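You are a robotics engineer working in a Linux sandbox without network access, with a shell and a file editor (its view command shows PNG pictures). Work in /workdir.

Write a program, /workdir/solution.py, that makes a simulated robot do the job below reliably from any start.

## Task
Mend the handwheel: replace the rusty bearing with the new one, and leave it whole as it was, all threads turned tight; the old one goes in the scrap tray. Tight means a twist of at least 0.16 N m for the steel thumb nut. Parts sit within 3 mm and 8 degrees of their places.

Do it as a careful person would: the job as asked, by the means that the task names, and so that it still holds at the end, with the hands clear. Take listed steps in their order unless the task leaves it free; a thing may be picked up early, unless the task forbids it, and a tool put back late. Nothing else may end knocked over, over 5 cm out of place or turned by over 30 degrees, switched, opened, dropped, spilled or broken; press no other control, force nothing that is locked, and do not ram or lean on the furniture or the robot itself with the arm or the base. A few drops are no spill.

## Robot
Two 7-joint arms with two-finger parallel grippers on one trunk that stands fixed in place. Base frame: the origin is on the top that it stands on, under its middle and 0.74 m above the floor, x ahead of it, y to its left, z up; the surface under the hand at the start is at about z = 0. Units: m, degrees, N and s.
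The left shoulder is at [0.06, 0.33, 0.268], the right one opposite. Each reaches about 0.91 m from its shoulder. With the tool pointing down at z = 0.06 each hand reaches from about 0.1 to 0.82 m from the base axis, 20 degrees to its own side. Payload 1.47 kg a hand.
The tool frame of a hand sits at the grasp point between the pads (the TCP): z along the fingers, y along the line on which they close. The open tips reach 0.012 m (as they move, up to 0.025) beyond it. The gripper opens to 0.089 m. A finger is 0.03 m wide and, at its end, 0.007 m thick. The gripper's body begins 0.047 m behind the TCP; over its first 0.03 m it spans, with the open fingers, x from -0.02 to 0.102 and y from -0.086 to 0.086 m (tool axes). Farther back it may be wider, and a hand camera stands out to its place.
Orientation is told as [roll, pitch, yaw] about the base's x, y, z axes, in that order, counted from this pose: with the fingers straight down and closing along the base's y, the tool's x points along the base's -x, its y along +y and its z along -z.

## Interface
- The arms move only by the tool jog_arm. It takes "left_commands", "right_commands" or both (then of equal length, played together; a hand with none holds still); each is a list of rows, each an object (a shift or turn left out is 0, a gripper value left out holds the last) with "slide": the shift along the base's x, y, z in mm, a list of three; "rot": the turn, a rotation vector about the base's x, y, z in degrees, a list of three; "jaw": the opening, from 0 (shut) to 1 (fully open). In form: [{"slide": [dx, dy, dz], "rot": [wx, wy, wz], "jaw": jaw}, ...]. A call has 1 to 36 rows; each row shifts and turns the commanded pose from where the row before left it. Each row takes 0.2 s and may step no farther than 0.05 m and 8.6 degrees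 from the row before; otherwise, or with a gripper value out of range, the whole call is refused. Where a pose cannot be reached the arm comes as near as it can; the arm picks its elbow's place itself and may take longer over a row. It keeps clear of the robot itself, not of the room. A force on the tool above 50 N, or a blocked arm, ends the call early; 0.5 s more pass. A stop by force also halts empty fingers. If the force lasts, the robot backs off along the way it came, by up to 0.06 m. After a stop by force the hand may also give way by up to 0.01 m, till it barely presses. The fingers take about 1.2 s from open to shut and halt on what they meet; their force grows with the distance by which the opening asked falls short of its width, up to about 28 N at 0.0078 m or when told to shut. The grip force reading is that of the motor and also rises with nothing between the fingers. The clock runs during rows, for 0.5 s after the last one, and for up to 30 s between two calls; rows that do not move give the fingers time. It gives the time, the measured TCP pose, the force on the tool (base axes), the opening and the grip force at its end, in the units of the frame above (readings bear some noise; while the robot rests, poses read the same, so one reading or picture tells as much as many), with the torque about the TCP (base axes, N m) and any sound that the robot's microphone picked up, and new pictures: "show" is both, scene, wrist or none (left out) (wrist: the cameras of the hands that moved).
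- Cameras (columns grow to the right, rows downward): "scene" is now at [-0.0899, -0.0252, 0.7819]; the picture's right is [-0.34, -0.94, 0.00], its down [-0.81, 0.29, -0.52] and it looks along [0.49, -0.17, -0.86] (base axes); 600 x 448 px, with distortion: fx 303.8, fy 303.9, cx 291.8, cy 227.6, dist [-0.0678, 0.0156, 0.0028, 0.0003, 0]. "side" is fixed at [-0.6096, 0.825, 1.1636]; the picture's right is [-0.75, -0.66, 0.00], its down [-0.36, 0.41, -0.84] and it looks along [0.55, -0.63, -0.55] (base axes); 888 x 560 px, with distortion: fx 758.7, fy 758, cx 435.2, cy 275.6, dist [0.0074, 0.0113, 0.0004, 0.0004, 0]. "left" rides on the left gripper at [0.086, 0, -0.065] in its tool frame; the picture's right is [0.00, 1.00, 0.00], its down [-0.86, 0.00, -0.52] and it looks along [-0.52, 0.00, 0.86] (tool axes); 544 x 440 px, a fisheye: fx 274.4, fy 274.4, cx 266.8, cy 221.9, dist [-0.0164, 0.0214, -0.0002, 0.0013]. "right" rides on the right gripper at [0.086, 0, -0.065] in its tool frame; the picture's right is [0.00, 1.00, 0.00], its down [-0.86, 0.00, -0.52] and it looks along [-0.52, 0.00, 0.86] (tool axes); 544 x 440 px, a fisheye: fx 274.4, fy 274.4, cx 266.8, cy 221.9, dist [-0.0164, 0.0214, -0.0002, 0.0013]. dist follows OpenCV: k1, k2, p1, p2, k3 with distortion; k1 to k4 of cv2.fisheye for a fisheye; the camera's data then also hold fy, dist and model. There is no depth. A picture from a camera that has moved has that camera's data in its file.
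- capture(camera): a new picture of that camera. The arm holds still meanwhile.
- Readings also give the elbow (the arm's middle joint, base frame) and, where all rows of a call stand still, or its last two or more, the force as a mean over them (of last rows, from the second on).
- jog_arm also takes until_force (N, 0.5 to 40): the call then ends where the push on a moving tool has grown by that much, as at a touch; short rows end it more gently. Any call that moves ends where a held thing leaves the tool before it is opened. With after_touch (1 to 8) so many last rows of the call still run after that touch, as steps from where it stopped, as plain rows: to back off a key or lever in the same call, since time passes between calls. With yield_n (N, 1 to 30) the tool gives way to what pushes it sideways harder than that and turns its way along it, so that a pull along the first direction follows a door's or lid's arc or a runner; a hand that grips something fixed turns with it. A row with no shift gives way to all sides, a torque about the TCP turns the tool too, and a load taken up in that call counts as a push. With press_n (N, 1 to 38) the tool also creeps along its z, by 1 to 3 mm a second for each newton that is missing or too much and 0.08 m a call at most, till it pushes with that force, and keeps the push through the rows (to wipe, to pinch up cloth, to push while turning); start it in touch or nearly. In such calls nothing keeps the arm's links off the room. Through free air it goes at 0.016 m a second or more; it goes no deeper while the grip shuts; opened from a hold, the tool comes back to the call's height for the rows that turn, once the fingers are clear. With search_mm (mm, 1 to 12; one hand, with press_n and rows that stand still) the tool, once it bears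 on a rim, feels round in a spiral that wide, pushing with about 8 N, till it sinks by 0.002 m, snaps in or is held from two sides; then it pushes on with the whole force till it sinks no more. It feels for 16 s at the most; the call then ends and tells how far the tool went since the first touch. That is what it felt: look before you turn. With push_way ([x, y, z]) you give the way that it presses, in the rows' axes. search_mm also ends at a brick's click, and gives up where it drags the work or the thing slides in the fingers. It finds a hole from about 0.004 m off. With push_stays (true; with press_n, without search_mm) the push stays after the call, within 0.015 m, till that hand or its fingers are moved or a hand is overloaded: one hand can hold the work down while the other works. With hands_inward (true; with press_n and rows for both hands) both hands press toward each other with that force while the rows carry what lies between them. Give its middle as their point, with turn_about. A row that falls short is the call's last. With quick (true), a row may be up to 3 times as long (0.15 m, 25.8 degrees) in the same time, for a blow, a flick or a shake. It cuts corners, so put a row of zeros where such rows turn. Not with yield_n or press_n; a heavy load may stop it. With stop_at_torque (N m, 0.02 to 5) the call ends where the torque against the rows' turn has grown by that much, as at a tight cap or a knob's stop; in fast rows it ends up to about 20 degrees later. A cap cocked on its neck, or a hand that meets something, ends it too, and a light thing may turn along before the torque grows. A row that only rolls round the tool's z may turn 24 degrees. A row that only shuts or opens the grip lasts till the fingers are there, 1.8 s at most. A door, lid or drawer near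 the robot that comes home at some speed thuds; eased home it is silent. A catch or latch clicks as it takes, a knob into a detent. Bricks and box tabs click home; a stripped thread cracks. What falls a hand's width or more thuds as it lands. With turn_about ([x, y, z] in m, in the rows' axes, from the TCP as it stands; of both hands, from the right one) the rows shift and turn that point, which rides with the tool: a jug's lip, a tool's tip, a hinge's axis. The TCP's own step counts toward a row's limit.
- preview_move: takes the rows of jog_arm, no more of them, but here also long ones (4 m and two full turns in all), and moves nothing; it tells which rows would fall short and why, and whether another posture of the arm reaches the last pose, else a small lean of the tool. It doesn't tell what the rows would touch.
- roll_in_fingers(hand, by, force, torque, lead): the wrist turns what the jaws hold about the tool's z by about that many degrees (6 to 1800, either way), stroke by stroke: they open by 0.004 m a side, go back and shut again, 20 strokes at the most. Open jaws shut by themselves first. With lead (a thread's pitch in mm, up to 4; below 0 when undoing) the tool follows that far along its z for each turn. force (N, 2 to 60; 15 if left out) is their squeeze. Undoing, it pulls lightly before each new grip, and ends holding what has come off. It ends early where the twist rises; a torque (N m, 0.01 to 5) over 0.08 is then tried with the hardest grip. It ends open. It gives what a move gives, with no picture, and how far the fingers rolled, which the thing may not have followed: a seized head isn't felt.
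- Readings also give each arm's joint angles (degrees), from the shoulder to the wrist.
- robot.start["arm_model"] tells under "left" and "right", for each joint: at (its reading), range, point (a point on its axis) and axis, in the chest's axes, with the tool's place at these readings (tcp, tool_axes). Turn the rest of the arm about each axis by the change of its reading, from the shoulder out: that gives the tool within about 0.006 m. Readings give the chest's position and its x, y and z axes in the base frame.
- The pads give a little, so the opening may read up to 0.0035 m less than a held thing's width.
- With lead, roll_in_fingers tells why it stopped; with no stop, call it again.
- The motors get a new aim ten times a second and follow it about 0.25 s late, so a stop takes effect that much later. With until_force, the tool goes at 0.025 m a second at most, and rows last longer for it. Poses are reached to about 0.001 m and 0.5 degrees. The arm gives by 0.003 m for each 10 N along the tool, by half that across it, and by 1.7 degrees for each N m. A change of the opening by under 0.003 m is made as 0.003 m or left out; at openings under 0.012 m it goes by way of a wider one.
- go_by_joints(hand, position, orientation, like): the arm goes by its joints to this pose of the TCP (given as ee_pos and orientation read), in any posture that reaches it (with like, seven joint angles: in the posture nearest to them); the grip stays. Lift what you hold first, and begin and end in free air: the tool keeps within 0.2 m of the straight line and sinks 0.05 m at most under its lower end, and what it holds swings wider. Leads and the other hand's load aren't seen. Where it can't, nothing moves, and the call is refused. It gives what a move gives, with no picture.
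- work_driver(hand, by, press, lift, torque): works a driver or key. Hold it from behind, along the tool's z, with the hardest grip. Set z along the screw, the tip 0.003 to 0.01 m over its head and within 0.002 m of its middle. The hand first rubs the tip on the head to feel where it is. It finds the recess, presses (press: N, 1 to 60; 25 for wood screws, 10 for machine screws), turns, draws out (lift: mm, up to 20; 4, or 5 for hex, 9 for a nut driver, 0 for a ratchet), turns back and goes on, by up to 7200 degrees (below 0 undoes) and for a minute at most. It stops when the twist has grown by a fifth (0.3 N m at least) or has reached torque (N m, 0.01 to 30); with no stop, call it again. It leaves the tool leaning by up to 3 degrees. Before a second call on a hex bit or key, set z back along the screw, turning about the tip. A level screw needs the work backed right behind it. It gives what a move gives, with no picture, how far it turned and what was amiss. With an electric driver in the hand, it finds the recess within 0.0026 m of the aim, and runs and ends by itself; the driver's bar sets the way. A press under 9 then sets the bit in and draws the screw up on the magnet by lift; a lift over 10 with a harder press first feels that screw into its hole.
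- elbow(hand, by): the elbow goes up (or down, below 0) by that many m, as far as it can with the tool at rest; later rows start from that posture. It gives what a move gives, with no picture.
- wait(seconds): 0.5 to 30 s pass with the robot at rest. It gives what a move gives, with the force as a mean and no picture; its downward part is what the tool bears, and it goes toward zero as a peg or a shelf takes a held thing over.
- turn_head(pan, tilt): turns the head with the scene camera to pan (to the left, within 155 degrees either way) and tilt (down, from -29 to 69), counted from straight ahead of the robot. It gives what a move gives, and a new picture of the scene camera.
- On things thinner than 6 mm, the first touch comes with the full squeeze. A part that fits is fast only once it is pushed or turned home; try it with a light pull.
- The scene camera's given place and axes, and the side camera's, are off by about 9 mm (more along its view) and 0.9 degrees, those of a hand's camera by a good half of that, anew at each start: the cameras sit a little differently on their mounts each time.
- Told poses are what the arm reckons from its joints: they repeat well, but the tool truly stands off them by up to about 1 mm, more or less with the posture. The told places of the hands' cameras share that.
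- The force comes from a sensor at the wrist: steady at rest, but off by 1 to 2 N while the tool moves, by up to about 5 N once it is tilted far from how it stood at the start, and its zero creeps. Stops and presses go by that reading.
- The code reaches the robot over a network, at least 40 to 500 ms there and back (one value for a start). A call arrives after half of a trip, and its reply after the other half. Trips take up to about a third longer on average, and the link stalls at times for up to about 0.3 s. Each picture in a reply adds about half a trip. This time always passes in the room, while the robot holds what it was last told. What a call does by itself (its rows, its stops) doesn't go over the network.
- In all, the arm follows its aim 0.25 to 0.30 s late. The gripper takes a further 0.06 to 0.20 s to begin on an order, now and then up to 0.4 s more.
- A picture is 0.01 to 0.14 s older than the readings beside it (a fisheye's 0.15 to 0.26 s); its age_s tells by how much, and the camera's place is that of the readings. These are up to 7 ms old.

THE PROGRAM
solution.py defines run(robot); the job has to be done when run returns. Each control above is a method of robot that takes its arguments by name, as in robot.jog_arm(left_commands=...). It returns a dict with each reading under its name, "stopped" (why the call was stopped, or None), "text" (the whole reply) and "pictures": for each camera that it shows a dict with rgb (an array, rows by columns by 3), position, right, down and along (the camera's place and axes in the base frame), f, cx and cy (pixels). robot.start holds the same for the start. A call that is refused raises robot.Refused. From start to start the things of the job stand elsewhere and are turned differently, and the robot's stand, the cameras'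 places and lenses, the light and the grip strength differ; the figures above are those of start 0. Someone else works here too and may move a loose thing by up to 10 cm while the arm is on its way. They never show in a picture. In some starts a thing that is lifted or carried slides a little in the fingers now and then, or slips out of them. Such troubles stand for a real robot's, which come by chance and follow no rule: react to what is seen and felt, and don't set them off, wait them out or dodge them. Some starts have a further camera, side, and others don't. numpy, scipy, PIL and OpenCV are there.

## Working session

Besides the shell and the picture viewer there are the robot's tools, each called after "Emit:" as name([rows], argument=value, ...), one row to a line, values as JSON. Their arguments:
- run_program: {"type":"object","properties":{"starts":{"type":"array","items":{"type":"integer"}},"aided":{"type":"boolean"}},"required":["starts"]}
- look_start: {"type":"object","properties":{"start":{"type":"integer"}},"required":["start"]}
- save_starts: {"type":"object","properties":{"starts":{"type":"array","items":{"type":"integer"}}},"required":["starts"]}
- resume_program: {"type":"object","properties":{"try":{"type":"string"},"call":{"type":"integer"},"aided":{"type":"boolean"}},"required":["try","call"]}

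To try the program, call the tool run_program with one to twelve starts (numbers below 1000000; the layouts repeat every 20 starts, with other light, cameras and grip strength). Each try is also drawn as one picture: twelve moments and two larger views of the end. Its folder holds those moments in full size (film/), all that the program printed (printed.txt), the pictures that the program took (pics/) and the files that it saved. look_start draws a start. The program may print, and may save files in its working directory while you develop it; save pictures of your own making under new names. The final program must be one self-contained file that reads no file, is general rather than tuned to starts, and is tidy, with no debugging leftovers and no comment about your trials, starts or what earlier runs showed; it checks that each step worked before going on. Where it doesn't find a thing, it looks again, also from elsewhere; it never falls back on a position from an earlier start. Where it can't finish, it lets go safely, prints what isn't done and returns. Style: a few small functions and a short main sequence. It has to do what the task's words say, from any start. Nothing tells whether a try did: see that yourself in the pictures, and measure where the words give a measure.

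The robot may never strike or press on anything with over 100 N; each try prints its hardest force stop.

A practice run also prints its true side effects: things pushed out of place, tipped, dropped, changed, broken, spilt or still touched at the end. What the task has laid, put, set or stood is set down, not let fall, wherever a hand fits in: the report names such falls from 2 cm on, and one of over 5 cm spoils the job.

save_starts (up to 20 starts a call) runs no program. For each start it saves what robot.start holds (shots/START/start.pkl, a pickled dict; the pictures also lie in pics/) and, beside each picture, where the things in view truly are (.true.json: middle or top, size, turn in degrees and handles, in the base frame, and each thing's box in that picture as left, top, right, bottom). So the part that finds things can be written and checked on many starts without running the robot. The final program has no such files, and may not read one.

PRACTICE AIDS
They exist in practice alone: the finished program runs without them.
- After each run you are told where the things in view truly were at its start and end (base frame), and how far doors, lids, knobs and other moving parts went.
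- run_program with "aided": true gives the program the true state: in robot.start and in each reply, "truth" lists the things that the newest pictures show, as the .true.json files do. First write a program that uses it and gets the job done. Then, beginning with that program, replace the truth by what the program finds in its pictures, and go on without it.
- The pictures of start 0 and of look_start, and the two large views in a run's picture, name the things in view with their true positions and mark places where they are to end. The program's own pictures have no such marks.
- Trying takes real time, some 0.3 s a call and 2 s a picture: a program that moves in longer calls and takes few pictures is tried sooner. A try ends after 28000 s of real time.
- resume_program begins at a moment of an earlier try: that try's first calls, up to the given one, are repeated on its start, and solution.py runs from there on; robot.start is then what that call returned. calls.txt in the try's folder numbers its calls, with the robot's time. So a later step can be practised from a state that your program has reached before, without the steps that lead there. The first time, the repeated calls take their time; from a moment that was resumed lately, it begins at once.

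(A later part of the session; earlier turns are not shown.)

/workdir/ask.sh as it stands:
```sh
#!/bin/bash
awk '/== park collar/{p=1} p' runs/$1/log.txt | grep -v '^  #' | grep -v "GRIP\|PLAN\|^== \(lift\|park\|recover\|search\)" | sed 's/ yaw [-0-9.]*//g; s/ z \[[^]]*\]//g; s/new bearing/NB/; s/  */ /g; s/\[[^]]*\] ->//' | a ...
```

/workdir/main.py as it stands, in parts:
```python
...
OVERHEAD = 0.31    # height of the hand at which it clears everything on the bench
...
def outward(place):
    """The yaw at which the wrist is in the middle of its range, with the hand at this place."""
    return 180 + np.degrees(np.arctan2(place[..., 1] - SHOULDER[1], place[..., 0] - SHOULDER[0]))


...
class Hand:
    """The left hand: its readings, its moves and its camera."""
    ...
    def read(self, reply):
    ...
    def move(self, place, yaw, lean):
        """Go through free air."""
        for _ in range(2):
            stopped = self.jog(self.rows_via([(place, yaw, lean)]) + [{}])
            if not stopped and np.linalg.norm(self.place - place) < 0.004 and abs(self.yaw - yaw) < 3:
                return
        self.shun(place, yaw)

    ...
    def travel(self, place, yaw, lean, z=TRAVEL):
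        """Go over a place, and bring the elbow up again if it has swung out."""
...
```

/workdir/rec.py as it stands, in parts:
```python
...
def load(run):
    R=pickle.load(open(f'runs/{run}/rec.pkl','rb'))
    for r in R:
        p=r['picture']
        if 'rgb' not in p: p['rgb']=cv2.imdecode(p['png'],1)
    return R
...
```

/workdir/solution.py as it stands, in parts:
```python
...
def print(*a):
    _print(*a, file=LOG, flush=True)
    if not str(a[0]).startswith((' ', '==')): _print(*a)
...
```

```bash
cd /workdir && for s in 33 40 31; do echo "--- $s"; ./ask.sh 020_start$s | awk '/PUT/{p++} p>=(ARGV[1]?0:1)' | tail -n +1 | grep -v "LOCATE.*m\(1\|0.9\)" | tail -32; done; echo --- 37;  ./ask.sh 020_start37 | sed -n '/PUT collar/,$p' | grep -v "== reach" | head -24
```

```text
--- 33
 LOCATE NB #409  [0.3896 0.556 0.014 ] 367.1 m0.68 
 LOCATE NB #447  [0.3895 0.5567 0.014 ] 367.1 m0.67 
 SPOT NB 0.4 [0.3875 0.5475 0.029 ] TRUE [0.433, -0.053, 0.02] tilt 90
 SPOT NB 0.12 [0.3925 0.5475 0.037 ] TRUE [0.433, -0.053, 0.02] tilt 90 
 SPOT NB 0.28 [0.3275 0.335 0.021 ] TRUE [0.433, -0.053, 0.02] tilt 90
 SPOT NB 0.26 [0.3325 0.34 0.037 ] 
== free NB
== drag NB
== reach NB 
 LOCATE NB #547  [0.3793 0.5605 0.014 ] 367.1 m0.69 
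 LOCATE NB #576  [0.3803 0.558 0.014 ] 367.1 m0.69 
 LOCATE NB #622  [0.386 0.5477 0.014 ] 367.1 m0.65 
 LOCATE NB #626  [0.381 0.548 0.014] 367.1 m0.87 
 SPOT NB 0.4 [0.3875 0.5475 0.029 ] TRUE [0.433, -0.053, 0.02] tilt 90
 SPOT NB 0.12 [0.3925 0.5475 0.037 ] TRUE [0.433, -0.053, 0.02] tilt 90 
 SPOT NB 0.32 [0.3275 0.34 0.013 ] TRUE [0.433, -0.053, 0.02] tilt 90
 SPOT NB 0.26 [0.3325 0.34 0.037 ] 
== free NB
== drag NB
== reach NB 
 LOCATE NB #729  [0.3801 0.5555 0.014 ] 367.1 m0.67 
 LOCATE NB #773  [0.3893 0.5562 0.014 ] 367.1 m0.67 
 SPOT NB 0.49 [0.3875 0.5475 0.029 ] TRUE [0.433, -0.053, 0.02] tilt 90
 SPOT NB 0.11 [0.3925 0.5475 0.037 ] TRUE [0.433, -0.053, 0.02] tilt 90 
 SPOT NB 0.31 [0.3275 0.3375 0.021 ] TRUE [0.433, -0.053, 0.02] tilt 90
 SPOT NB 0.26 [0.3325 0.34 0.037 ] 
== free NB
== drag NB
Trying again: the hand finds no room round the NB.
== free NB
== drag NB
FAILED the hand finds no room for the NB 
--- 40
PUT nut plate TRUE [0.218, -0.122, 0.015] tilt 90
 LOCATE nut #281  [0.3279 0.2448 0.0175] 210.1 m0.68 TRUE [0.218, -0.122, 0.015] tilt 90
== reach nut 
 SPOT nut 0.58 [ 0.215 -0.12 0.021] TRUE [0.218, -0.122, 0.015] tilt 90
 SPOT nut 0.47 [ 0.215 -0.12 0.021] TRUE [0.218, -0.122, 0.015] tilt 90
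== free nut
== drag nut
FETCHED TRUE [0.379, 0.093, 0.009] tilt 180
== reach NB 
== reach NB 
== reach NB 
== reach NB 
setup failed tray NB the hand finds no room round the new bearing
--- 31
PUT washer rim TRUE [0.261, 0.274, 0.003] tilt 0
== reach washer 
 LOCATE washer #201  [0.2602 0.2724 0.005 ] -97.8 m0.82 TRUE [0.261, 0.274, 0.003] tilt 0
FETCHED TRUE [0.122, -0.05, 0.003] tilt 0
== reach collar 
PUT collar spoke TRUE [0.285, 0.32, 0.006] tilt 0
 SPOT collar 0.43 [0.2775 0.32 0.013 ] TRUE [0.285, 0.32, 0.006] tilt 0
 SPOT collar 0.37 [0.28 0.3125 0.013 ] TRUE [0.285, 0.32, 0.006] tilt 0
== free collar
== reach wheel 
FAILED the hand finds no room round the wheel TRUE [0.285, 0.32, 0.006] tilt 0
--- 37
PUT collar edge TRUE [0.204, 0.196, 0.015] tilt 90
 SPOT collar 0.56 [0.2025 0.195 0.021 ] TRUE [0.204, 0.196, 0.015] tilt 90
 SPOT collar 0.48 [0.2025 0.195 0.021 ] TRUE [0.204, 0.196, 0.015] tilt 90
== free collar
== drag collar
 LOCATE collar #272  [0.2183 0.2269 0.012 ] -17.3 m1.00 TRUE [0.219, 0.229, 0.006] tilt 180
 LOCATE collar #278  [0.2189 0.2285 0.012 ] -17.3 m1.00 TRUE [0.219, 0.229, 0.006] tilt 180
 LOCATE collar #280  [0.2194 0.2294 0.012 ] -17.3 m1.00 TRUE [0.219, 0.229, 0.006] tilt 180
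FETCHED TRUE [0.321, -0.15, 0.006] tilt 180
 LOCATE nut #299  [ 0.2391 -0.1087 0.0175] 92.3 m1.00 TRUE [0.239, -0.109, 0.009] tilt 0
 LOCATE nut #301  [ 0.238 -0.1091 0.0175] 92.3 m0.96 TRUE [0.239, -0.109, 0.009] tilt 0
PUT nut plate TRUE [0.225, 0.065, 0.015] tilt 54
 LOCATE nut #334  [0.217 0.0653 0.0175] 118.7 m0.79 TRUE [0.225, 0.065, 0.015] tilt 54
Trying again: the hand finds no room round the nut.
== free nut
== drag nut
 LOCATE nut #353  [0.3276 0.4489 0.0175] 118.7 m0.97 TRUE [0.225, 0.064, 0.015] tilt 54
 LOCATE nut #370  [0.3278 0.4472 0.0175] 118.7 m0.95 TRUE [0.225, 0.064, 0.015] tilt 54
 LOCATE nut #394  [0.2162 0.0658 0.0175] 118.7 m0.81 TRUE [0.225, 0.064, 0.015] tilt 54
Trying again: the hand finds no room round the nut.
== free nut
== drag nut
 LOCATE nut #412  [0.217 0.0663 0.0175] 118.7 m0.84 TRUE [0.224, 0.065, 0.012] tilt 35
Trying again: the hand finds no room round the nut.
```

```bash
cd /workdir && tail -22 runs/020_start41/log.txt | sed 's/ F\[[^]]*\] M\[[^]]*\]//' | cut -c1-170; echo; grep -B14 -m1 "setup failed tray" runs/020_start40/log.txt | sed 's/ F\[[^]]*\] M\[[^]]*\]//' | cut -c1-200
```

```text
  #235 preview left hand would fall short: row 11, 12, 13, 14 (row 11: the arm would meet the other arm; short by 0.006 m and 0.0 degrees; another posture of the arm reac
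  #236 preview left hand would fall short: row 4, 5, 6, 7, 8 (row 4: the arm would meet the other arm; short by 0.03 m and 17.0 degrees; another posture of the arm reache
  #237 preview left hand would fall short: row 11, 12, 13 (row 11: the arm would meet the other arm; short by 0.032 m and 0.0 degrees; another posture of the arm reaches 
  #238 preview left hand would fall short: row 8, 9, 10 (row 8: the arm would meet the other arm; short by 0.037 m and 0.0 degrees; another posture of the arm reaches the
  #239 preview left hand would fall short: row 13, 14, 15 (row 13: the arm would meet the other arm; short by 0.031 m and 0.0 degrees; another posture of the arm reaches 
 PLAN new bearing [ 0.2177 -0.2864  0.014 ] yaw 59 swing -45 10.1s
  #242 384s jog17  p[0.2218, -0.2787, 0.2102] o[0.2, 29.9, 59.7] g0.0581 J[-66, -32, 123, 99, 62, 60, -87] 
  #243 385s elb0 by=0.2 p[0.2218, -0.2784, 0.2102] o[0.2, 29.9, 59.8] g0.0581 J[-80, -24, 143, 100, 50, 52, -82] left hand out of reach, approached as far as the arm can:
 LOCATE new bearing #244 [ 0.2177 -0.2864  0.014 ] -> [ 0.2231 -0.2876  0.014 ] 0.0 m1.00 
  #245 387s jog6  p[0.2281, -0.2807, 0.0676] o[-0.3, 30.2, 58.9] g0.0581 J[-87, -37, 152, 102, 67, 42, -99] 
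 LOCATE new bearing #246 [ 0.2231 -0.2876  0.014 ] -> [ 0.2213 -0.2872  0.014 ] 0.0 m1.00 TRUE [0.222, -0.288, 0.007] yaw -160.0 tilt 0 z [0.0, 0.014]
  #247 389s jog2  p[0.2256, -0.2786, 0.0483] o[0.1, 30.1, 59.5] g0.0581 J[-85, -40, 150, 102, 71, 42, -101] 
  #248 390s jog3 until_force=5 p[0.2259, -0.2787, 0.0342] o[0.1, 30.1, 59.5] g0.0581 J[-85, -42, 151, 102, 73, 42, -103] 
  #249 391s jog3 until_force=4 p[0.2259, -0.2798, 0.0276] o[0.1, 30.1, 59.5] g0.0581 J[-86, -43, 151, 101, 73, 42, -103] 
  #250 393s jog1  jaw0.000 p[0.2262, -0.2803, 0.029] o[-0.2, 29.8, 59.5] g0.0413 J[-85, -43, 151, 101, 73, 41, -103] 
== lift new bearing
  #251 395s jog8  p[0.2258, -0.2791, 0.2098] o[0.4, 29.8, 59.4] g0.0413 J[-77, -26, 138, 99, 53, 54, -84] 
== park new bearing
  #253 397s jog5  p[0.2265, -0.2794, 0.3103] o[-0.1, 30.0, 59.3] g0.0413 J[-76, -21, 136, 90, 45, 64, -74] 
  #254 400s jog11  p[0.2989, -0.0007, 0.3095] o[-0.3, 29.7, 126.1] g0.0413 J[-100, 38, 158, 146, -24, 42, 18] 
  #255 401s elb0 by=0.2 p[0.2991, -0.001, 0.3094] o[-0.2, 29.7, 126.1] g0.0413 J[-108, 37, 164, 146, -17, 41, 13] left hand out of reach, approached as far as the arm can
  #256 402s jog5  p[0.2995, -0.0, 0.4006] o[0.1, 29.5, 126.2] g0.0413 J[-96, 39, 159, 131, -21, 58, 17] 

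  #495 560s jog6  p[0.2173, -0.3406, 0.2098] o[0.2, 29.8, 26.9] g0.0576 J[50, 48, 31, 60, 7, 71, -84] 
  #496 561s jog3  p[0.1999, -0.3439, 0.2097] o[0.3, 45.4, 26.2] g0.0576 J[43, 50, 39, 66, 18, 67, -92] 
  #497 562s elb0 by=0.2 p[0.2004, -0.3443, 0.2107] o[0.1, 45.3, 26.1] g0.0576 J[47, 48, 32, 66, 24, 68, -94] left hand out of reach, approached as far as the arm can: row 1
 LOCATE new bearing #498 [ 0.1893 -0.3492  0.014 ] -> [ 0.1859 -0.3413  0.014 ] 0.0 m-0.15 TRUE [0.15, -0.36, 0.007] yaw 48.0 tilt 0 z [0.0, 0.014]
== search new bearing
 LOCATE new bearing #498 [ 0.1525 -0.3575  0.014 ] -> [ 0.151  -0.3585  0.014 ] 0.0 m1.00 TRUE [0.15, -0.36, 0.007] yaw 48.0 tilt 0 z [0.0, 0.014]
  #499 preview left hand would fall short: row 2, 3, 4 (row 2: the arm is stretched; short by 0.022 m and 17.0 degrees; no clear posture reaches the last pose from here; it does with the tool turned b
  #500 preview left hand would fall short: row 9, 10, 11, 12 (row 9: the arm would meet the other arm; short by 0.024 m and 0.0 degrees; no clear posture reaches the last pose from here; it does with 
  #501 preview left hand would fall short: row 1, 2, 3, 4, 5, 6 (row 1: the arm would meet the other arm; short by 0.088 m and 0.0 degrees; no clear posture reaches the last pose from here; it does wi
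  #502 preview left hand would fall short: row 1, 2, 3, 4, 5, 6, 7, 8, 9, 10, 11, 12, 13, 14 (row 1: the arm would meet the other arm; short by 0.088 m and 0.0 degrees; no clear posture reaches the la
  #503 preview left hand would fall short: row 1, 2, 3, 4 (row 1: the arm is stretched; short by 0.008 m and 9.0 degrees; no clear posture reaches the last pose from here)
  #504 preview left hand would fall short: row 9, 10, 11, 12 (row 9: the arm is stretched; short by 0.052 m and 0.0 degrees; no clear posture reaches the last pose from here)
  #505 preview left hand would fall short: row 1, 2, 3, 4, 5, 6 (row 1: the arm would meet the other arm; short by 0.088 m and 0.0 degrees; no clear posture reaches the last pose from here)
  #506 preview left hand would fall short: row 1, 2, 3, 4, 5, 6, 7, 8, 9, 10, 11, 12, 13, 14 (row 1: the arm would meet the other arm; short by 0.088 m and 0.0 degrees; no clear posture reaches the la
setup failed tray new bearing the hand finds no room round the new bearing
```

```bash
cd /workdir && sed -n 249,253p runs/020_start41/calls.txt | cut -c1-150; cat main.py > solution.py; cat >> solution.py <<'EOF'

def run(robot):
    hand = Hand(robot)
    J = lambda: print(hand.place, hand.yaw, np.round(hand.joints))
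    J()
    place, yaw = np.r_[0.315, -0.057, 0.4], outward(np.array([0.315, -0.057]))
    hand.travel(place, yaw, 0, OVERHEAD); J()
    hand.move(place, yaw, 0); J()
    for like in [180 - yaw, 0, 0, 90, 0, 90, 0], [0, 0, 180 - yaw, 90, 0, 90, 0], [180 - yaw, 0, 0, 90, 0, 90, 0]:
        try:
            r = robot.go_by_joints(hand="left", position=place.tolist(), orientation=[0, 0, yaw], like=like); hand.read(r); J(); print(r['t'], r['stopped'])
        except robot.Refused as e: print('refused', e)
    hand.travel(place, yaw, 0); J()
    model = robot.start.get("arm_model"); print(model and model['right'])
EOF
python - <<'EOF'
import pickle
s=pickle.load(open('/workdir/shots/0/start.pkl','rb')); print(s['arm_model']['right'])
for i in range(20):
    s=pickle.load(open(f'/workdir/shots/{i}/start.pkl','rb')); print(i,s['right_joint angles'],s['right_ee_pos'])
EOF
```

```text
249 391.1 s jog_arm
250 393.0 s jog_arm
251 395.2 s jog_arm
252 395.3 s preview_move
253 396.9 s jog_arm
{'at': [-63.26, -30.49, 33.0, 108.83, 16.13, 97.13, 147.99], 'range': [[-175.0, 175.0], [-116.0, 118.0], [-175.0, 175.0], [-3.0, 181.0], [-175.0, 175.0], [-95.0, 178.0], [-175.0, 175.0]], 'point': [[0.06, -0.33, 0.0], [0.06, -0.33, 0.0], [-0.0069, -0.1972, 0.2525], [0.0357, -0.2183, 0.2749], [0.3276, -0.3749, 0.3914], [0.3276, -0.3749, 0.3914], [0.3921, -0.4152, 0.2944]], 'axis': [[0.0, 0.0, 1.0], [0.8931, 0.4499, 0.0], [-0.2283, 0.4531, 0.8617], [0.5378, 0.7965, -0.2763], [0.8418, -0.5252, 0.1245], [0.5294, 0.8484, -0.0006], [0.0001, -0.0008, -1.0]], 'slides': [False, False, False, False, False, False, False], 'tcp': [0.3921, -0.4153, 0.1446], 'tool_axes': [[-1.0, -0.0009, -0.0001], [-0.0009, 1.0, -0.0008], [0.0001, -0.0008, -1.0]]}
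0 [-63.3, -30.5, 33.0, 108.8, 16.1, 97.1, 148.0] [0.3921, -0.4153, 0.4127]
1 [-58.7, -23.0, 21.9, 115.4, 8.5, 86.1, 140.9] [0.3769, -0.5176, 0.3633]
2 [52.5, -30.8, -17.5, 117.6, -8.8, 92.0, -142.8] [0.3465, -0.1833, 0.3873]
3 [43.3, -13.7, -5.4, 105.9, -1.3, 88.0, -141.8] [0.3815, -0.088, 0.3823]
4 [47.6, -17.3, -10.2, 119.0, -3.1, 78.0, -141.5] [0.3785, -0.1013, 0.3211]
5 [63.6, -41.2, -23.8, 117.0, -15.7, 101.2, -137.8] [0.3183, -0.2283, 0.4135]
6 [64.3, -29.4, -25.0, 117.1, -12.0, 90.0, -137.8] [0.3564, -0.1624, 0.3753]
7 [55.4, -19.5, -17.0, 115.0, -5.6, 83.8, -140.1] [0.3742, -0.1135, 0.353]
8 [55.2, -27.6, -18.5, 113.5, -8.6, 93.0, -141.8] [0.3539, -0.1682, 0.3969]
9 [56.5, -22.0, -18.6, 116.0, -7.0, 85.1, -140.1] [0.3704, -0.1285, 0.3585]
10 [56.3, -21.3, -18.0, 110.6, -6.4, 89.7, -140.6] [0.3692, -0.1292, 0.3874]
11 [66.4, -25.5, -25.4, 106.0, -10.7, 97.2, -138.2] [0.3598, -0.1552, 0.4245]
12 [50.6, -48.0, -17.4, 121.4, -13.2, 104.9, -144.7] [0.2817, -0.2724, 0.4156]
13 [72.3, -46.5, -39.8, 125.2, -27.8, 93.3, -139.3] [0.3733, -0.2736, 0.3406]
14 [-60.8, -30.1, 30.2, 122.6, 14.6, 84.1, 144.4] [0.3874, -0.4547, 0.3372]
15 [55.4, -18.1, -16.6, 109.8, -5.1, 87.6, -140.2] [0.3761, -0.1098, 0.3779]
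16 [44.2, -34.6, -13.4, 128.3, -7.7, 85.7, -146.3] [0.3374, -0.1995, 0.3415]
17 [58.1, -20.1, -19.3, 103.5, -6.7, 95.7, -140.8] [0.3681, -0.1332, 0.4227]
18 [-65.2, -19.6, 28.5, 104.4, 9.2, 92.9, 142.4] [0.3954, -0.513, 0.4065]
19 [56.7, -21.2, -18.6, 117.6, -6.7, 82.6, -139.8] [0.3724, -0.1213, 0.3449]
```

Emit:
resume_program(try="020_start41", call=251)

```text
start 41: the program ran to its end; ended at 417 s after 12 calls; force stops 0; side effects: hw bearing is still touched; picture: runs/021_start41/film.png
truly, at the start (base frame, m): new bearing middle [0.222, -0.288, 0.007], turned -160.0 degrees; graduated dial middle [0.232, -0.08, 0.086], turned -90.0 degrees; red handwheel middle [0.232, -0.08, 0.13], turned -90.0 degrees; brass washer middle [0.232, -0.08, 0.125], turned -90.0 degrees; steel thumb nut middle [0.232, -0.08, 0.136], turned -90.0 degrees; rusty bearing middle [0.232, -0.08, 0.057], turned -90.0 degrees; scrap tray top [0.402, -0.27, 0.004], turned 90.0 degrees; handwheel leaflet middle [0.583, -0.143, 0.133], turned -93.0 degrees; scrap tray middle [0.402, -0.27, 0.012], turned -90.0 degrees
truly, at the end (base frame, m): 
[ 0.2258 -0.2793  0.2096] 59.400000000000006 [-77. -26. 138.  99.  53.  54. -84.]
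[ 0.3141 -0.0575  0.3103] 123.39999999999998 [-63.   6. 123. 107.  -5.  76.   4.]
[ 0.3151 -0.0569  0.4001] 123.39999999999998 [-61.   2. 119.  89.  -1.  92.   1.]
[ 0.3146 -0.0569  0.4   ] 123.5 [-100.    1.  157.   90.   -0.   91.    0.]
405.1 None
[ 0.3147 -0.0573  0.4006] 123.39999999999998 [-120.    1.  176.   90.   -0.   91.    0.]
408.1 None
[ 0.315  -0.0577  0.4   ] 123.39999999999998 [-119.    1.  175.   90.   -0.   92.    0.]
412.3 None
[ 0.3156 -0.0571  0.2101] 123.39999999999998 [-89.  -0. 146. 120.  -0.  60.   0.]
{'at': [-60.0, -26.89, 20.32, 109.36, 8.98, 95.89, 139.27], 'range': [[-175.0, 175.0], [-116.0, 118.0], [-175.0, 175.0], [-3.0, 181.0], [-175.0, 175.0], [-95.0, 178.0], [-175.0, 175.0]], 'point': [[0.06, -0.33, 0.0], [0.06, -0.33, 0.0], [-0.0063, -0.2152, 0.2614], [0.0315, -0.2441, 0.2836], [0.2914, -0.452, 0.3955], [0.2914, -0.452, 0.3955], [0.349, -0.5019, 0.2987]], 'axis': [[0.0, 0.0, 1.0], [0.866, 0.5, 0.0], [-0.2262, 0.3917, 0.8919], [0.6572, 0.7372, -0.1571], [0.7533, -0.6493, 0.1045], [0.6531, 0.7573, -0.0018], [0.0003, -0.0027, -1.0]], 'slides': [False, False, False, False, False, False, False], 'tcp': [0.349, -0.5023, 0.1489], 'tool_axes': [[-1.0, 0.0007, -0.0003], [0.0007, 1.0, -0.0027], [0.0003, -0.0027, -1.0]]}
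```

View /workdir/start0/pics/000_side.png

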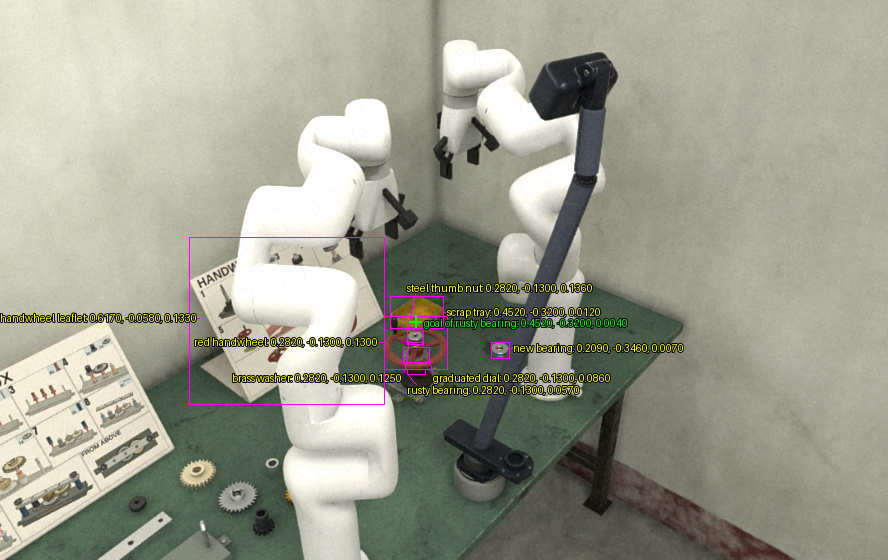

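```bash
cd /workdir && wc -l main.py dev.py && sed -n 1,330p main.py
```

```text
  990 main.py
   80 dev.py
 1070 total
"""Mend the handwheel: strip the spindle, scrap the rusty bearing and build it up again on the new one.

The left arm does the work by its wrist camera, with the right arm raised out of its way.
Lengths are in m, angles in degrees and places in the base frame.
"""
from contextlib import suppress
from dataclasses import dataclass
from itertools import chain, product
from operator import itemgetter

import cv2
import numpy as np
from scipy.optimize import least_squares
from scipy.spatial.transform import Rotation

UP = np.array([0.0, 0.0, 1.0])
SHOULDER = np.array([0.06, 0.33, 0.268])
RIGHT_SHOULDER = SHOULDER * [1, -1, 1]
TRAVEL = 0.21      # height of the hand at which a carried part clears the handwheel
OVERHEAD = 0.31    # height of the hand at which it clears everything on the bench
STUD_TOP = 0.138
TRAY_FLOOR = 0.004
LEAD = 0.00125     # of the nut's thread
STROKE = 220       # turn of the wrist for each grip on the nut
TIGHT = 0.25       # N m, safely over the 0.16 asked for
SWINGS = np.arange(-135, 136, 15)    # turns of the wrist that are tried
LOOKOUTS = np.array([[0.30, 0.0], [0.30, -0.12], [0.34, 0.20], [0.20, -0.14], [0.38, 0.06], [0.42, 0.40], [0.38, -0.24]])
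CELL = 0.0025
GRID = np.mgrid[-0.12:0.68:CELL, -0.55:0.55:CELL, 0:1][..., 0].transpose(1, 2, 0)

# Middle and spread of each colour: logs of red/green, blue/green and brightness, less those of the table.
TABLE = (0, 0, 0), (0.09, 0.09, 0.6)
STEEL = (0.2, 0.15, 0.85), (0.11, 0.11, 0.8)
BRASS = (0.35, -0.6, 0.5), (0.15, 0.6, 1.1)
RED = (0.8, 0.06, -0.25), (0.3, 0.14, 0.65)
BLACK = (0.19, 0.19, -0.2), (0.11, 0.13, 0.7)
RUST = (0.8, -0.37, -0.45), (0.28, 0.27, 0.7)
OCHRE = (0.47, -0.9, 0.1), (0.13, 0.55, 0.75)


class Trouble(Exception):
    """A step did not work out."""


class Mishap(Trouble):
    """Something that is worth another try."""


class Missed(Mishap):
    """The hand did not get where it should."""


class NoRoom(Trouble):
    """The hand does not fit in."""


# ---------------------------------------------------------------- the things on the bench

def ring(radius, z=0.0, tube=0.0, n=48):
    """Outline of a circle: rows of point, tangent and the signed radius of a tube round it."""
    angle = np.linspace(0, 2 * np.pi, n, endpoint=False)
    c, s, zero = np.cos(angle), np.sin(angle), np.zeros(n)
    return np.c_[radius * c, radius * s, zero + z, -s, c, zero, zero + tube]


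def line(start, end, tube=0.0, n=10):
    return np.c_[np.linspace(start, end, n), np.tile(np.subtract(end, start), (n, 1)), np.full(n, tube)]


def wheel_outline():
    spokes = [heading(turn)[:, 0] for turn in (0, 120, 240)]
    return np.vstack([piece for side in (1, -1) for piece in (
        ring(0.0622, tube=side * 0.0078),
        line([0.0622, 0, 0.03], [0.0622, 0, 0.044], side * 0.007),
        *(line(0.024 * way, 0.05 * way, side * 0.006, 6) for way in spokes))])


def tray_outline():
    corners = np.array([[1, 1, 0], [-1, 1, 0], [-1, -1, 0], [1, -1, 0]]) * [0.055, 0.045, 0]
    return np.vstack([line(a, b, n=20)[2:-2] for a, b in zip(corners, np.roll(corners, 1, axis=0))])


@dataclass(eq=False)
class Thing:
    name: str
    colour: tuple
    face: tuple                  # inner and outer radius of its top face (the wheel: of its rim)
    radius: float
    height: float                # of that face over its foot
    seat: float = 0.0            # height of that face on the spindle
    depth: float = 0.0           # how far below that face the finger tips take it
    lean: float = 0.0            # of the hand, so that the palm stays off the spindle
    keyed: bool = False          # whether it has to go back turned as it was
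    outline: np.ndarray = None   # given for things that are not round
    top: np.ndarray = None       # where the middle of that face was last known to be
    turn: float = 0.0
    first_turn: float = None
    mounted: bool = False

    def __post_init__(self):
        self.round = self.outline is None
        self.beside = 1.08 * self.radius + 0.003                 # radius of a ring just outside it
        self.width = 2 * self.radius if self.round else 0.034    # the wheel is held by its hub,
        self.off_middle = 0.0 if self.round else 0.012           # in the gaps beside the crank's spoke

    def edges(self, eye):
        """The edges that show from this place, given in the thing's own axes."""
        if not self.round:
            return self.outline
        bore = self.face[0] - 0.0005
        foot, hole = ring(self.radius, 0.0005 - self.height), ring(bore, -self.height, n=24)
        crossing = hole[:, :2] + (eye[:2] - hole[:, :2]) * self.height / (eye[2] + self.height)
        return np.vstack([ring(self.face[1]), ring(self.face[0], n=24), foot[foot[:, :2] @ eye[:2] > self.radius ** 2],
                          hole[np.linalg.norm(crossing, axis=1) < bore]])


def make_things():
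    return (
        Thing("nut", STEEL, (0.005, 0.0154), 0.016, 0.0175, 0.145, 0.0135),
        Thing("washer", BRASS, (0.0051, 0.0145), 0.015, 0.005, 0.127, 0.006),
        Thing("wheel", RED, (0.056, 0.068), 0.07, 0.0168, 0.1128, 0.011, keyed=True,
              outline=wheel_outline()),
        Thing("dial", STEEL, (0.008, 0.0255), 0.029, 0.02, 0.096, 0.016, keyed=True),
        Thing("collar", BLACK, (0.0082, 0.0145), 0.015, 0.012, 0.076, 0.0105),
        Thing("rusty bearing", RUST, (0.008, 0.0207), 0.021, 0.014, 0.064, 0.008, 30),
        Thing("new bearing", STEEL, (0.008, 0.0205), 0.021, 0.014, 0.064, 0.008, 30),
        Thing("tray", OCHRE, (0.022, 0.042), 0.068, 0.024, outline=tray_outline()))


# ---------------------------------------------------------------- seeing

def unit(v):
    return v / np.linalg.norm(v, axis=-1, keepdims=True)


def apart(a, b):
    """Level distance between places."""
    return np.linalg.norm(a[..., :2] - b[..., :2], axis=-1)


def nearest_turn(yaw, to):
    return to + (yaw - to + 180) % 360 - 180


def log_colour(rgb):
    r, g, b = np.moveaxis(np.log(rgb + 6), -1, 0)
    return np.stack([r - g, b - g, g], axis=-1)


def project(picture, mount, points):
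    """Pixels of points in a fisheye picture; mount corrects the camera's place, axes and focal length."""
    told = np.array([picture[key] for key in ("right", "down", "along")])
    local = ((points - picture["position"]) @ told.T - mount[:3]) @ Rotation.from_rotvec(mount[3:6]).as_matrix()
    r = np.hypot(local[..., 0], local[..., 1]) + 1e-9
    angle = np.arctan2(r, local[..., 2])
    scale = (1 + mount[6]) * angle / r * np.polyval([*picture["dist"][::-1], 1], angle ** 2)
    return local[..., :2] * scale[..., None] * [picture["f"], picture["fy"]] + [picture["cx"], picture["cy"]]


class View:
    """A picture of the wrist camera."""

    def __init__(self, picture, mount):
        self.picture, self.mount = picture, mount
        self.eye = picture["position"] + mount[:3] @ [picture[key] for key in ("right", "down", "along")]
        self.rgb = cv2.GaussianBlur(picture["rgb"].astype(np.float32), (0, 0), 0.7)
        lit = log_colour(self.rgb[self.rgb[..., 1] > 25])
        tint = lit[:, :2].max(axis=1)
        self.table = np.median(lit[tint <= np.percentile(tint, 25)], axis=0)

    def colours(self, points):
        pixels = project(self.picture, self.mount, points).astype(np.float32)
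        return cv2.remap(self.rgb, pixels, None, cv2.INTER_LINEAR)

    def likeness(self, colour, points):
        """How well the points show this colour, from 0 to 1."""
        off = (log_colour(self.colours(points)) - self.table - colour[0]) / colour[1]
        return np.clip(2.5 - 2 * abs(off).max(axis=-1), 0, 1)

    def shows(self, points):
        """Which points fall in the part of the picture that the black fingers leave free."""
        pixels = project(self.picture, self.mount, points)
        return (abs(pixels - [272, 120]) < [260, 120]).all(axis=-1) & (apart(pixels, np.array([272, 220])) < 300)

    def contrast(self, outline, tops, frames, pixels):
        """Mean strength of the edges along an outline, for each of several poses."""
        points = tops[:, None] + outline[:, :3] @ frames.transpose(0, 2, 1)
        rays = points - self.eye
        across = unit(np.cross(outline[:, 3:6] @ frames.transpose(0, 2, 1), rays))
        step = pixels * np.linalg.norm(rays, axis=-1, keepdims=True) / self.picture["f"]
        a, b = (self.colours(points + across * (outline[:, 6:] + side * step)) for side in (1, -1))
        return np.sqrt(np.linalg.norm(a - b, axis=-1)).mean(axis=1)

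    def fit(self, thing, top, frame, spans, axes=np.eye(3), n=11):
        """Lay a thing's outline on the picture, within spans of three shifts, a pitch and a turn."""
        steps = [np.linspace(-span, span, n if span else 1) for span in spans]
        grid, best = np.stack(np.meshgrid(*steps), axis=-1).reshape(-1, 5), np.zeros(5)
        coarse = 1.5 * max(spans[:3]) / n * self.picture["f"] / np.linalg.norm(top - self.eye)
        outline = thing.edges((self.eye - top) @ frame)
        for zoom in 0.4 ** np.arange(4):
            tries = best + zoom * grid
            frames = frame @ Rotation.from_euler("YZ", tries[:, 3:], degrees=True).as_matrix()
            scores = self.contrast(outline, top + tries[:, :3] @ axes, frames, max(1, zoom * coarse))
            best = tries[scores.argmax()]
        return top + best[:3] @ axes, best[3], best[4]

    def match(self, thing, top):
        """How well a level thing at this place explains the colours there."""
        face = np.stack([top + ring(r)[:, :3] for r in np.linspace(*thing.face, 6)[1:-1]])
        beside = ring(thing.beside)[None, :, :3]
        beside[beside @ (self.eye - top) > 0, 2] -= thing.height * thing.round
        return self.likeness(thing.colour, face).mean() - self.likeness(thing.colour, top + beside).mean()

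    def locate(self, thing, top, turn):
        """Match, place and turn of a thing that lies close to the given ones."""
        top, _, more = self.fit(thing, top, heading(turn), (0.008, 0.008, 0, 0, 0 if thing.round else 8), n=15)
        return self.match(thing, top), top, turn + more

    def numerals(self, dial, top):
        """The turn nearest to the dial's own at which a numeral stands on its side; there are ten all round."""
        angles = np.arctan2(*(self.eye - top)[1::-1]) + np.radians(np.arange(-54, 55))
        arc = top + dial.radius * np.c_[np.cos(angles), np.sin(angles), 0 * angles]
        shade = log_colour(self.colours(arc - np.linspace(0.011, 0.015, 5)[:, None, None] * UP))[..., 2].mean(axis=0)
        phase = np.angle(np.diff(shade, 2) * np.hanning(len(angles) - 2) @ np.exp(10j * angles[1:-1]), deg=True)
        return nearest_turn(phase, 10 * dial.turn) / 10

    def find(self, thing, z, region):
        """Match, place and turn of what is most like a thing in a region, with its face at this height."""
        r = np.hypot(*np.mgrid[-34:35, -34:35]) * CELL
        face, beside = (thing.face[0] < r) & (r < thing.face[1]), abs(r - thing.beside) < CELL
        score = cv2.filter2D(self.likeness(thing.colour, GRID + z * UP), -1, face / face.sum() - beside / beside.sum())
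        if thing.colour is BLACK:
            score *= self.shows(GRID + z * UP)
        top, turn = GRID[region][score[region].argmax()] + z * UP, thing.turn
        if not thing.round:
            top = self.fit(thing, top, np.eye(3), (0.006, 0.006, 0, 0, 0))[0] if thing.keyed else top
            turn = self.fit(thing, top, np.eye(3), (0, 0, 0, 0, 180), n=121)[2]
        if thing.name == "wheel":
            crank = np.linspace([0.0622, 0, 0.015], [0.0622, 0, 0.048], 12)[None]
            turn = min(turn + np.array([0, 120, 240]), key=lambda t: self.colours(top + crank @ heading(t).T).mean())
        return self.locate(thing, top, turn)


def spot(thing, views, bare, region):
    """Strength and place of the patch of a thing's colour on the bare table that the views best agree on."""
    patches = []
    for z in np.arange(0.005, 0.04, 0.008):
        points, votes, voters = GRID + z * UP, 0, 1
        for view in views:
            behind = view.eye + (points - view.eye) / (1 - z / view.eye[2])
            shown = view.shows(points) & bare[cells(behind)]
            votes, voters = votes + shown * view.likeness(thing.colour, points), voters + shown
        inner, outer = (cv2.GaussianBlur(votes / voters, (0, 0), size * thing.radius / CELL) for size in (0.4, 1.5))
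        score = (inner - outer)[region]
        patches.append((score.max(), points[region][score.argmax()]))
    return max(patches, key=itemgetter(0))


def calibrate(views, wheel, nut):
    """The camera's mount and the spindle's place, from views of the handwheel all round."""
    marks = []
    for view in views:
        rim = view.fit(wheel, wheel.top, heading(wheel.turn), (0.014, 0.014, 0.01, 0, 0))[0]
        head = view.fit(nut, rim + (nut.seat - wheel.seat) * UP, np.eye(3), (0.003, 0.003, 0, 0, 0))[0]
        for thing, top in (wheel, rim), (nut, head):
            points = ring(thing.face[1], n=8)[:, :3] if thing is wheel else np.zeros((4, 3))
            marks.append((view.picture, points + thing.seat * UP, project(view.picture, view.mount, top + points)))

    def misfit(x):
        off = [project(picture, x[:7], points + [*x[7:], 0]) - seen for picture, points, seen in marks]
        return np.r_[np.concatenate(off).ravel(), x[:7] / [0.004, 0.004, 0.004, 0.01, 0.01, 0.01, 0.01]]

    result = least_squares(misfit, np.r_[views[0].mount, wheel.top[:2]], x_scale=0.001, loss="soft_l1")
    return result.x[:7], np.r_[result.x[7:], 0], np.median(abs(result.fun))


# ---------------------------------------------------------------- moving

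def heading(yaw):
    return Rotation.from_euler("z", yaw, degrees=True).as_matrix()


def attitude(yaw, lean):
    """Axes of the tool; a lean raises its camera."""
    return Rotation.from_euler("yz", [lean, yaw], degrees=True).as_matrix() * [-1, 1, -1]


def outward(place):
    """The yaw at which the wrist is in the middle of its range, with the hand at this place."""
    return 180 + np.degrees(np.arctan2(place[..., 1] - SHOULDER[1], place[..., 0] - SHOULDER[0]))


def strain(places, yaws, lean):
    """How awkward poses are: the wrist close to a shoulder, back by the mast or far out, twisted or folded."""
    wrists = places - 0.247 * np.array([attitude(yaw, lean)[:, 2] for yaw in yaws])
    near = np.linalg.norm(wrists - SHOULDER, axis=1)
    far = np.linalg.norm(wrists + (TRAVEL - places[:, 2:]) * UP - SHOULDER, axis=1)
    swings = np.radians(yaws - outward(places))
    return np.maximum(0, [0.1 * (0.33 - near), 0.25 - near, 0.3 * (0.28 - apart(wrists, RIGHT_SHOULDER)),
                          0.3 * (0.1 - wrists[:, 0]), far - 0.66, 0.001 * abs(swings), 0.02 * (abs(swings) - 1.9),
                          0.0004 * lean * np.cos(swings)]).sum(axis=0)


def tip_reach(gap):
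    return np.interp(gap, [0, 0.03, 0.042, 0.058, 0.07, 0.089], [0.025, 0.0247, 0.0237, 0.0213, 0.0184, 0.012])


def rise(by):
    return {"slide": [0, 0, float(1000 * by)]}


def jaws(gap):
    return {"jaw": min(gap / 0.089, 1.0)}


def roll(by, step=22):
    n = int(np.ceil(abs(by) / step))
    return [{"rot": [0, 0, float(by / n)]}] * n


def raise_right_arm(robot):
    """Stand the right arm up over its shoulder, where its elbow is off the wall."""
    model = robot.start["arm_model"]["right"]
    joints = list(robot.start["right_joint angles"])
    joints[1], joints[3:6] = -10, (55, 0, 70)
    place, axes = np.array(model["tcp"]), np.array(model["tool_axes"])
    for point, axis, at, joint in reversed(list(zip(model["point"], model["axis"], model["at"], joints))):
        turn = Rotation.from_rotvec(np.multiply(axis, joint - at), degrees=True)
        place, axes = turn.apply(place - point) + point, turn.apply(axes)
    angles = Rotation.from_matrix(axes.T * [-1, 1, -1]).as_euler("xyz", degrees=True)
```

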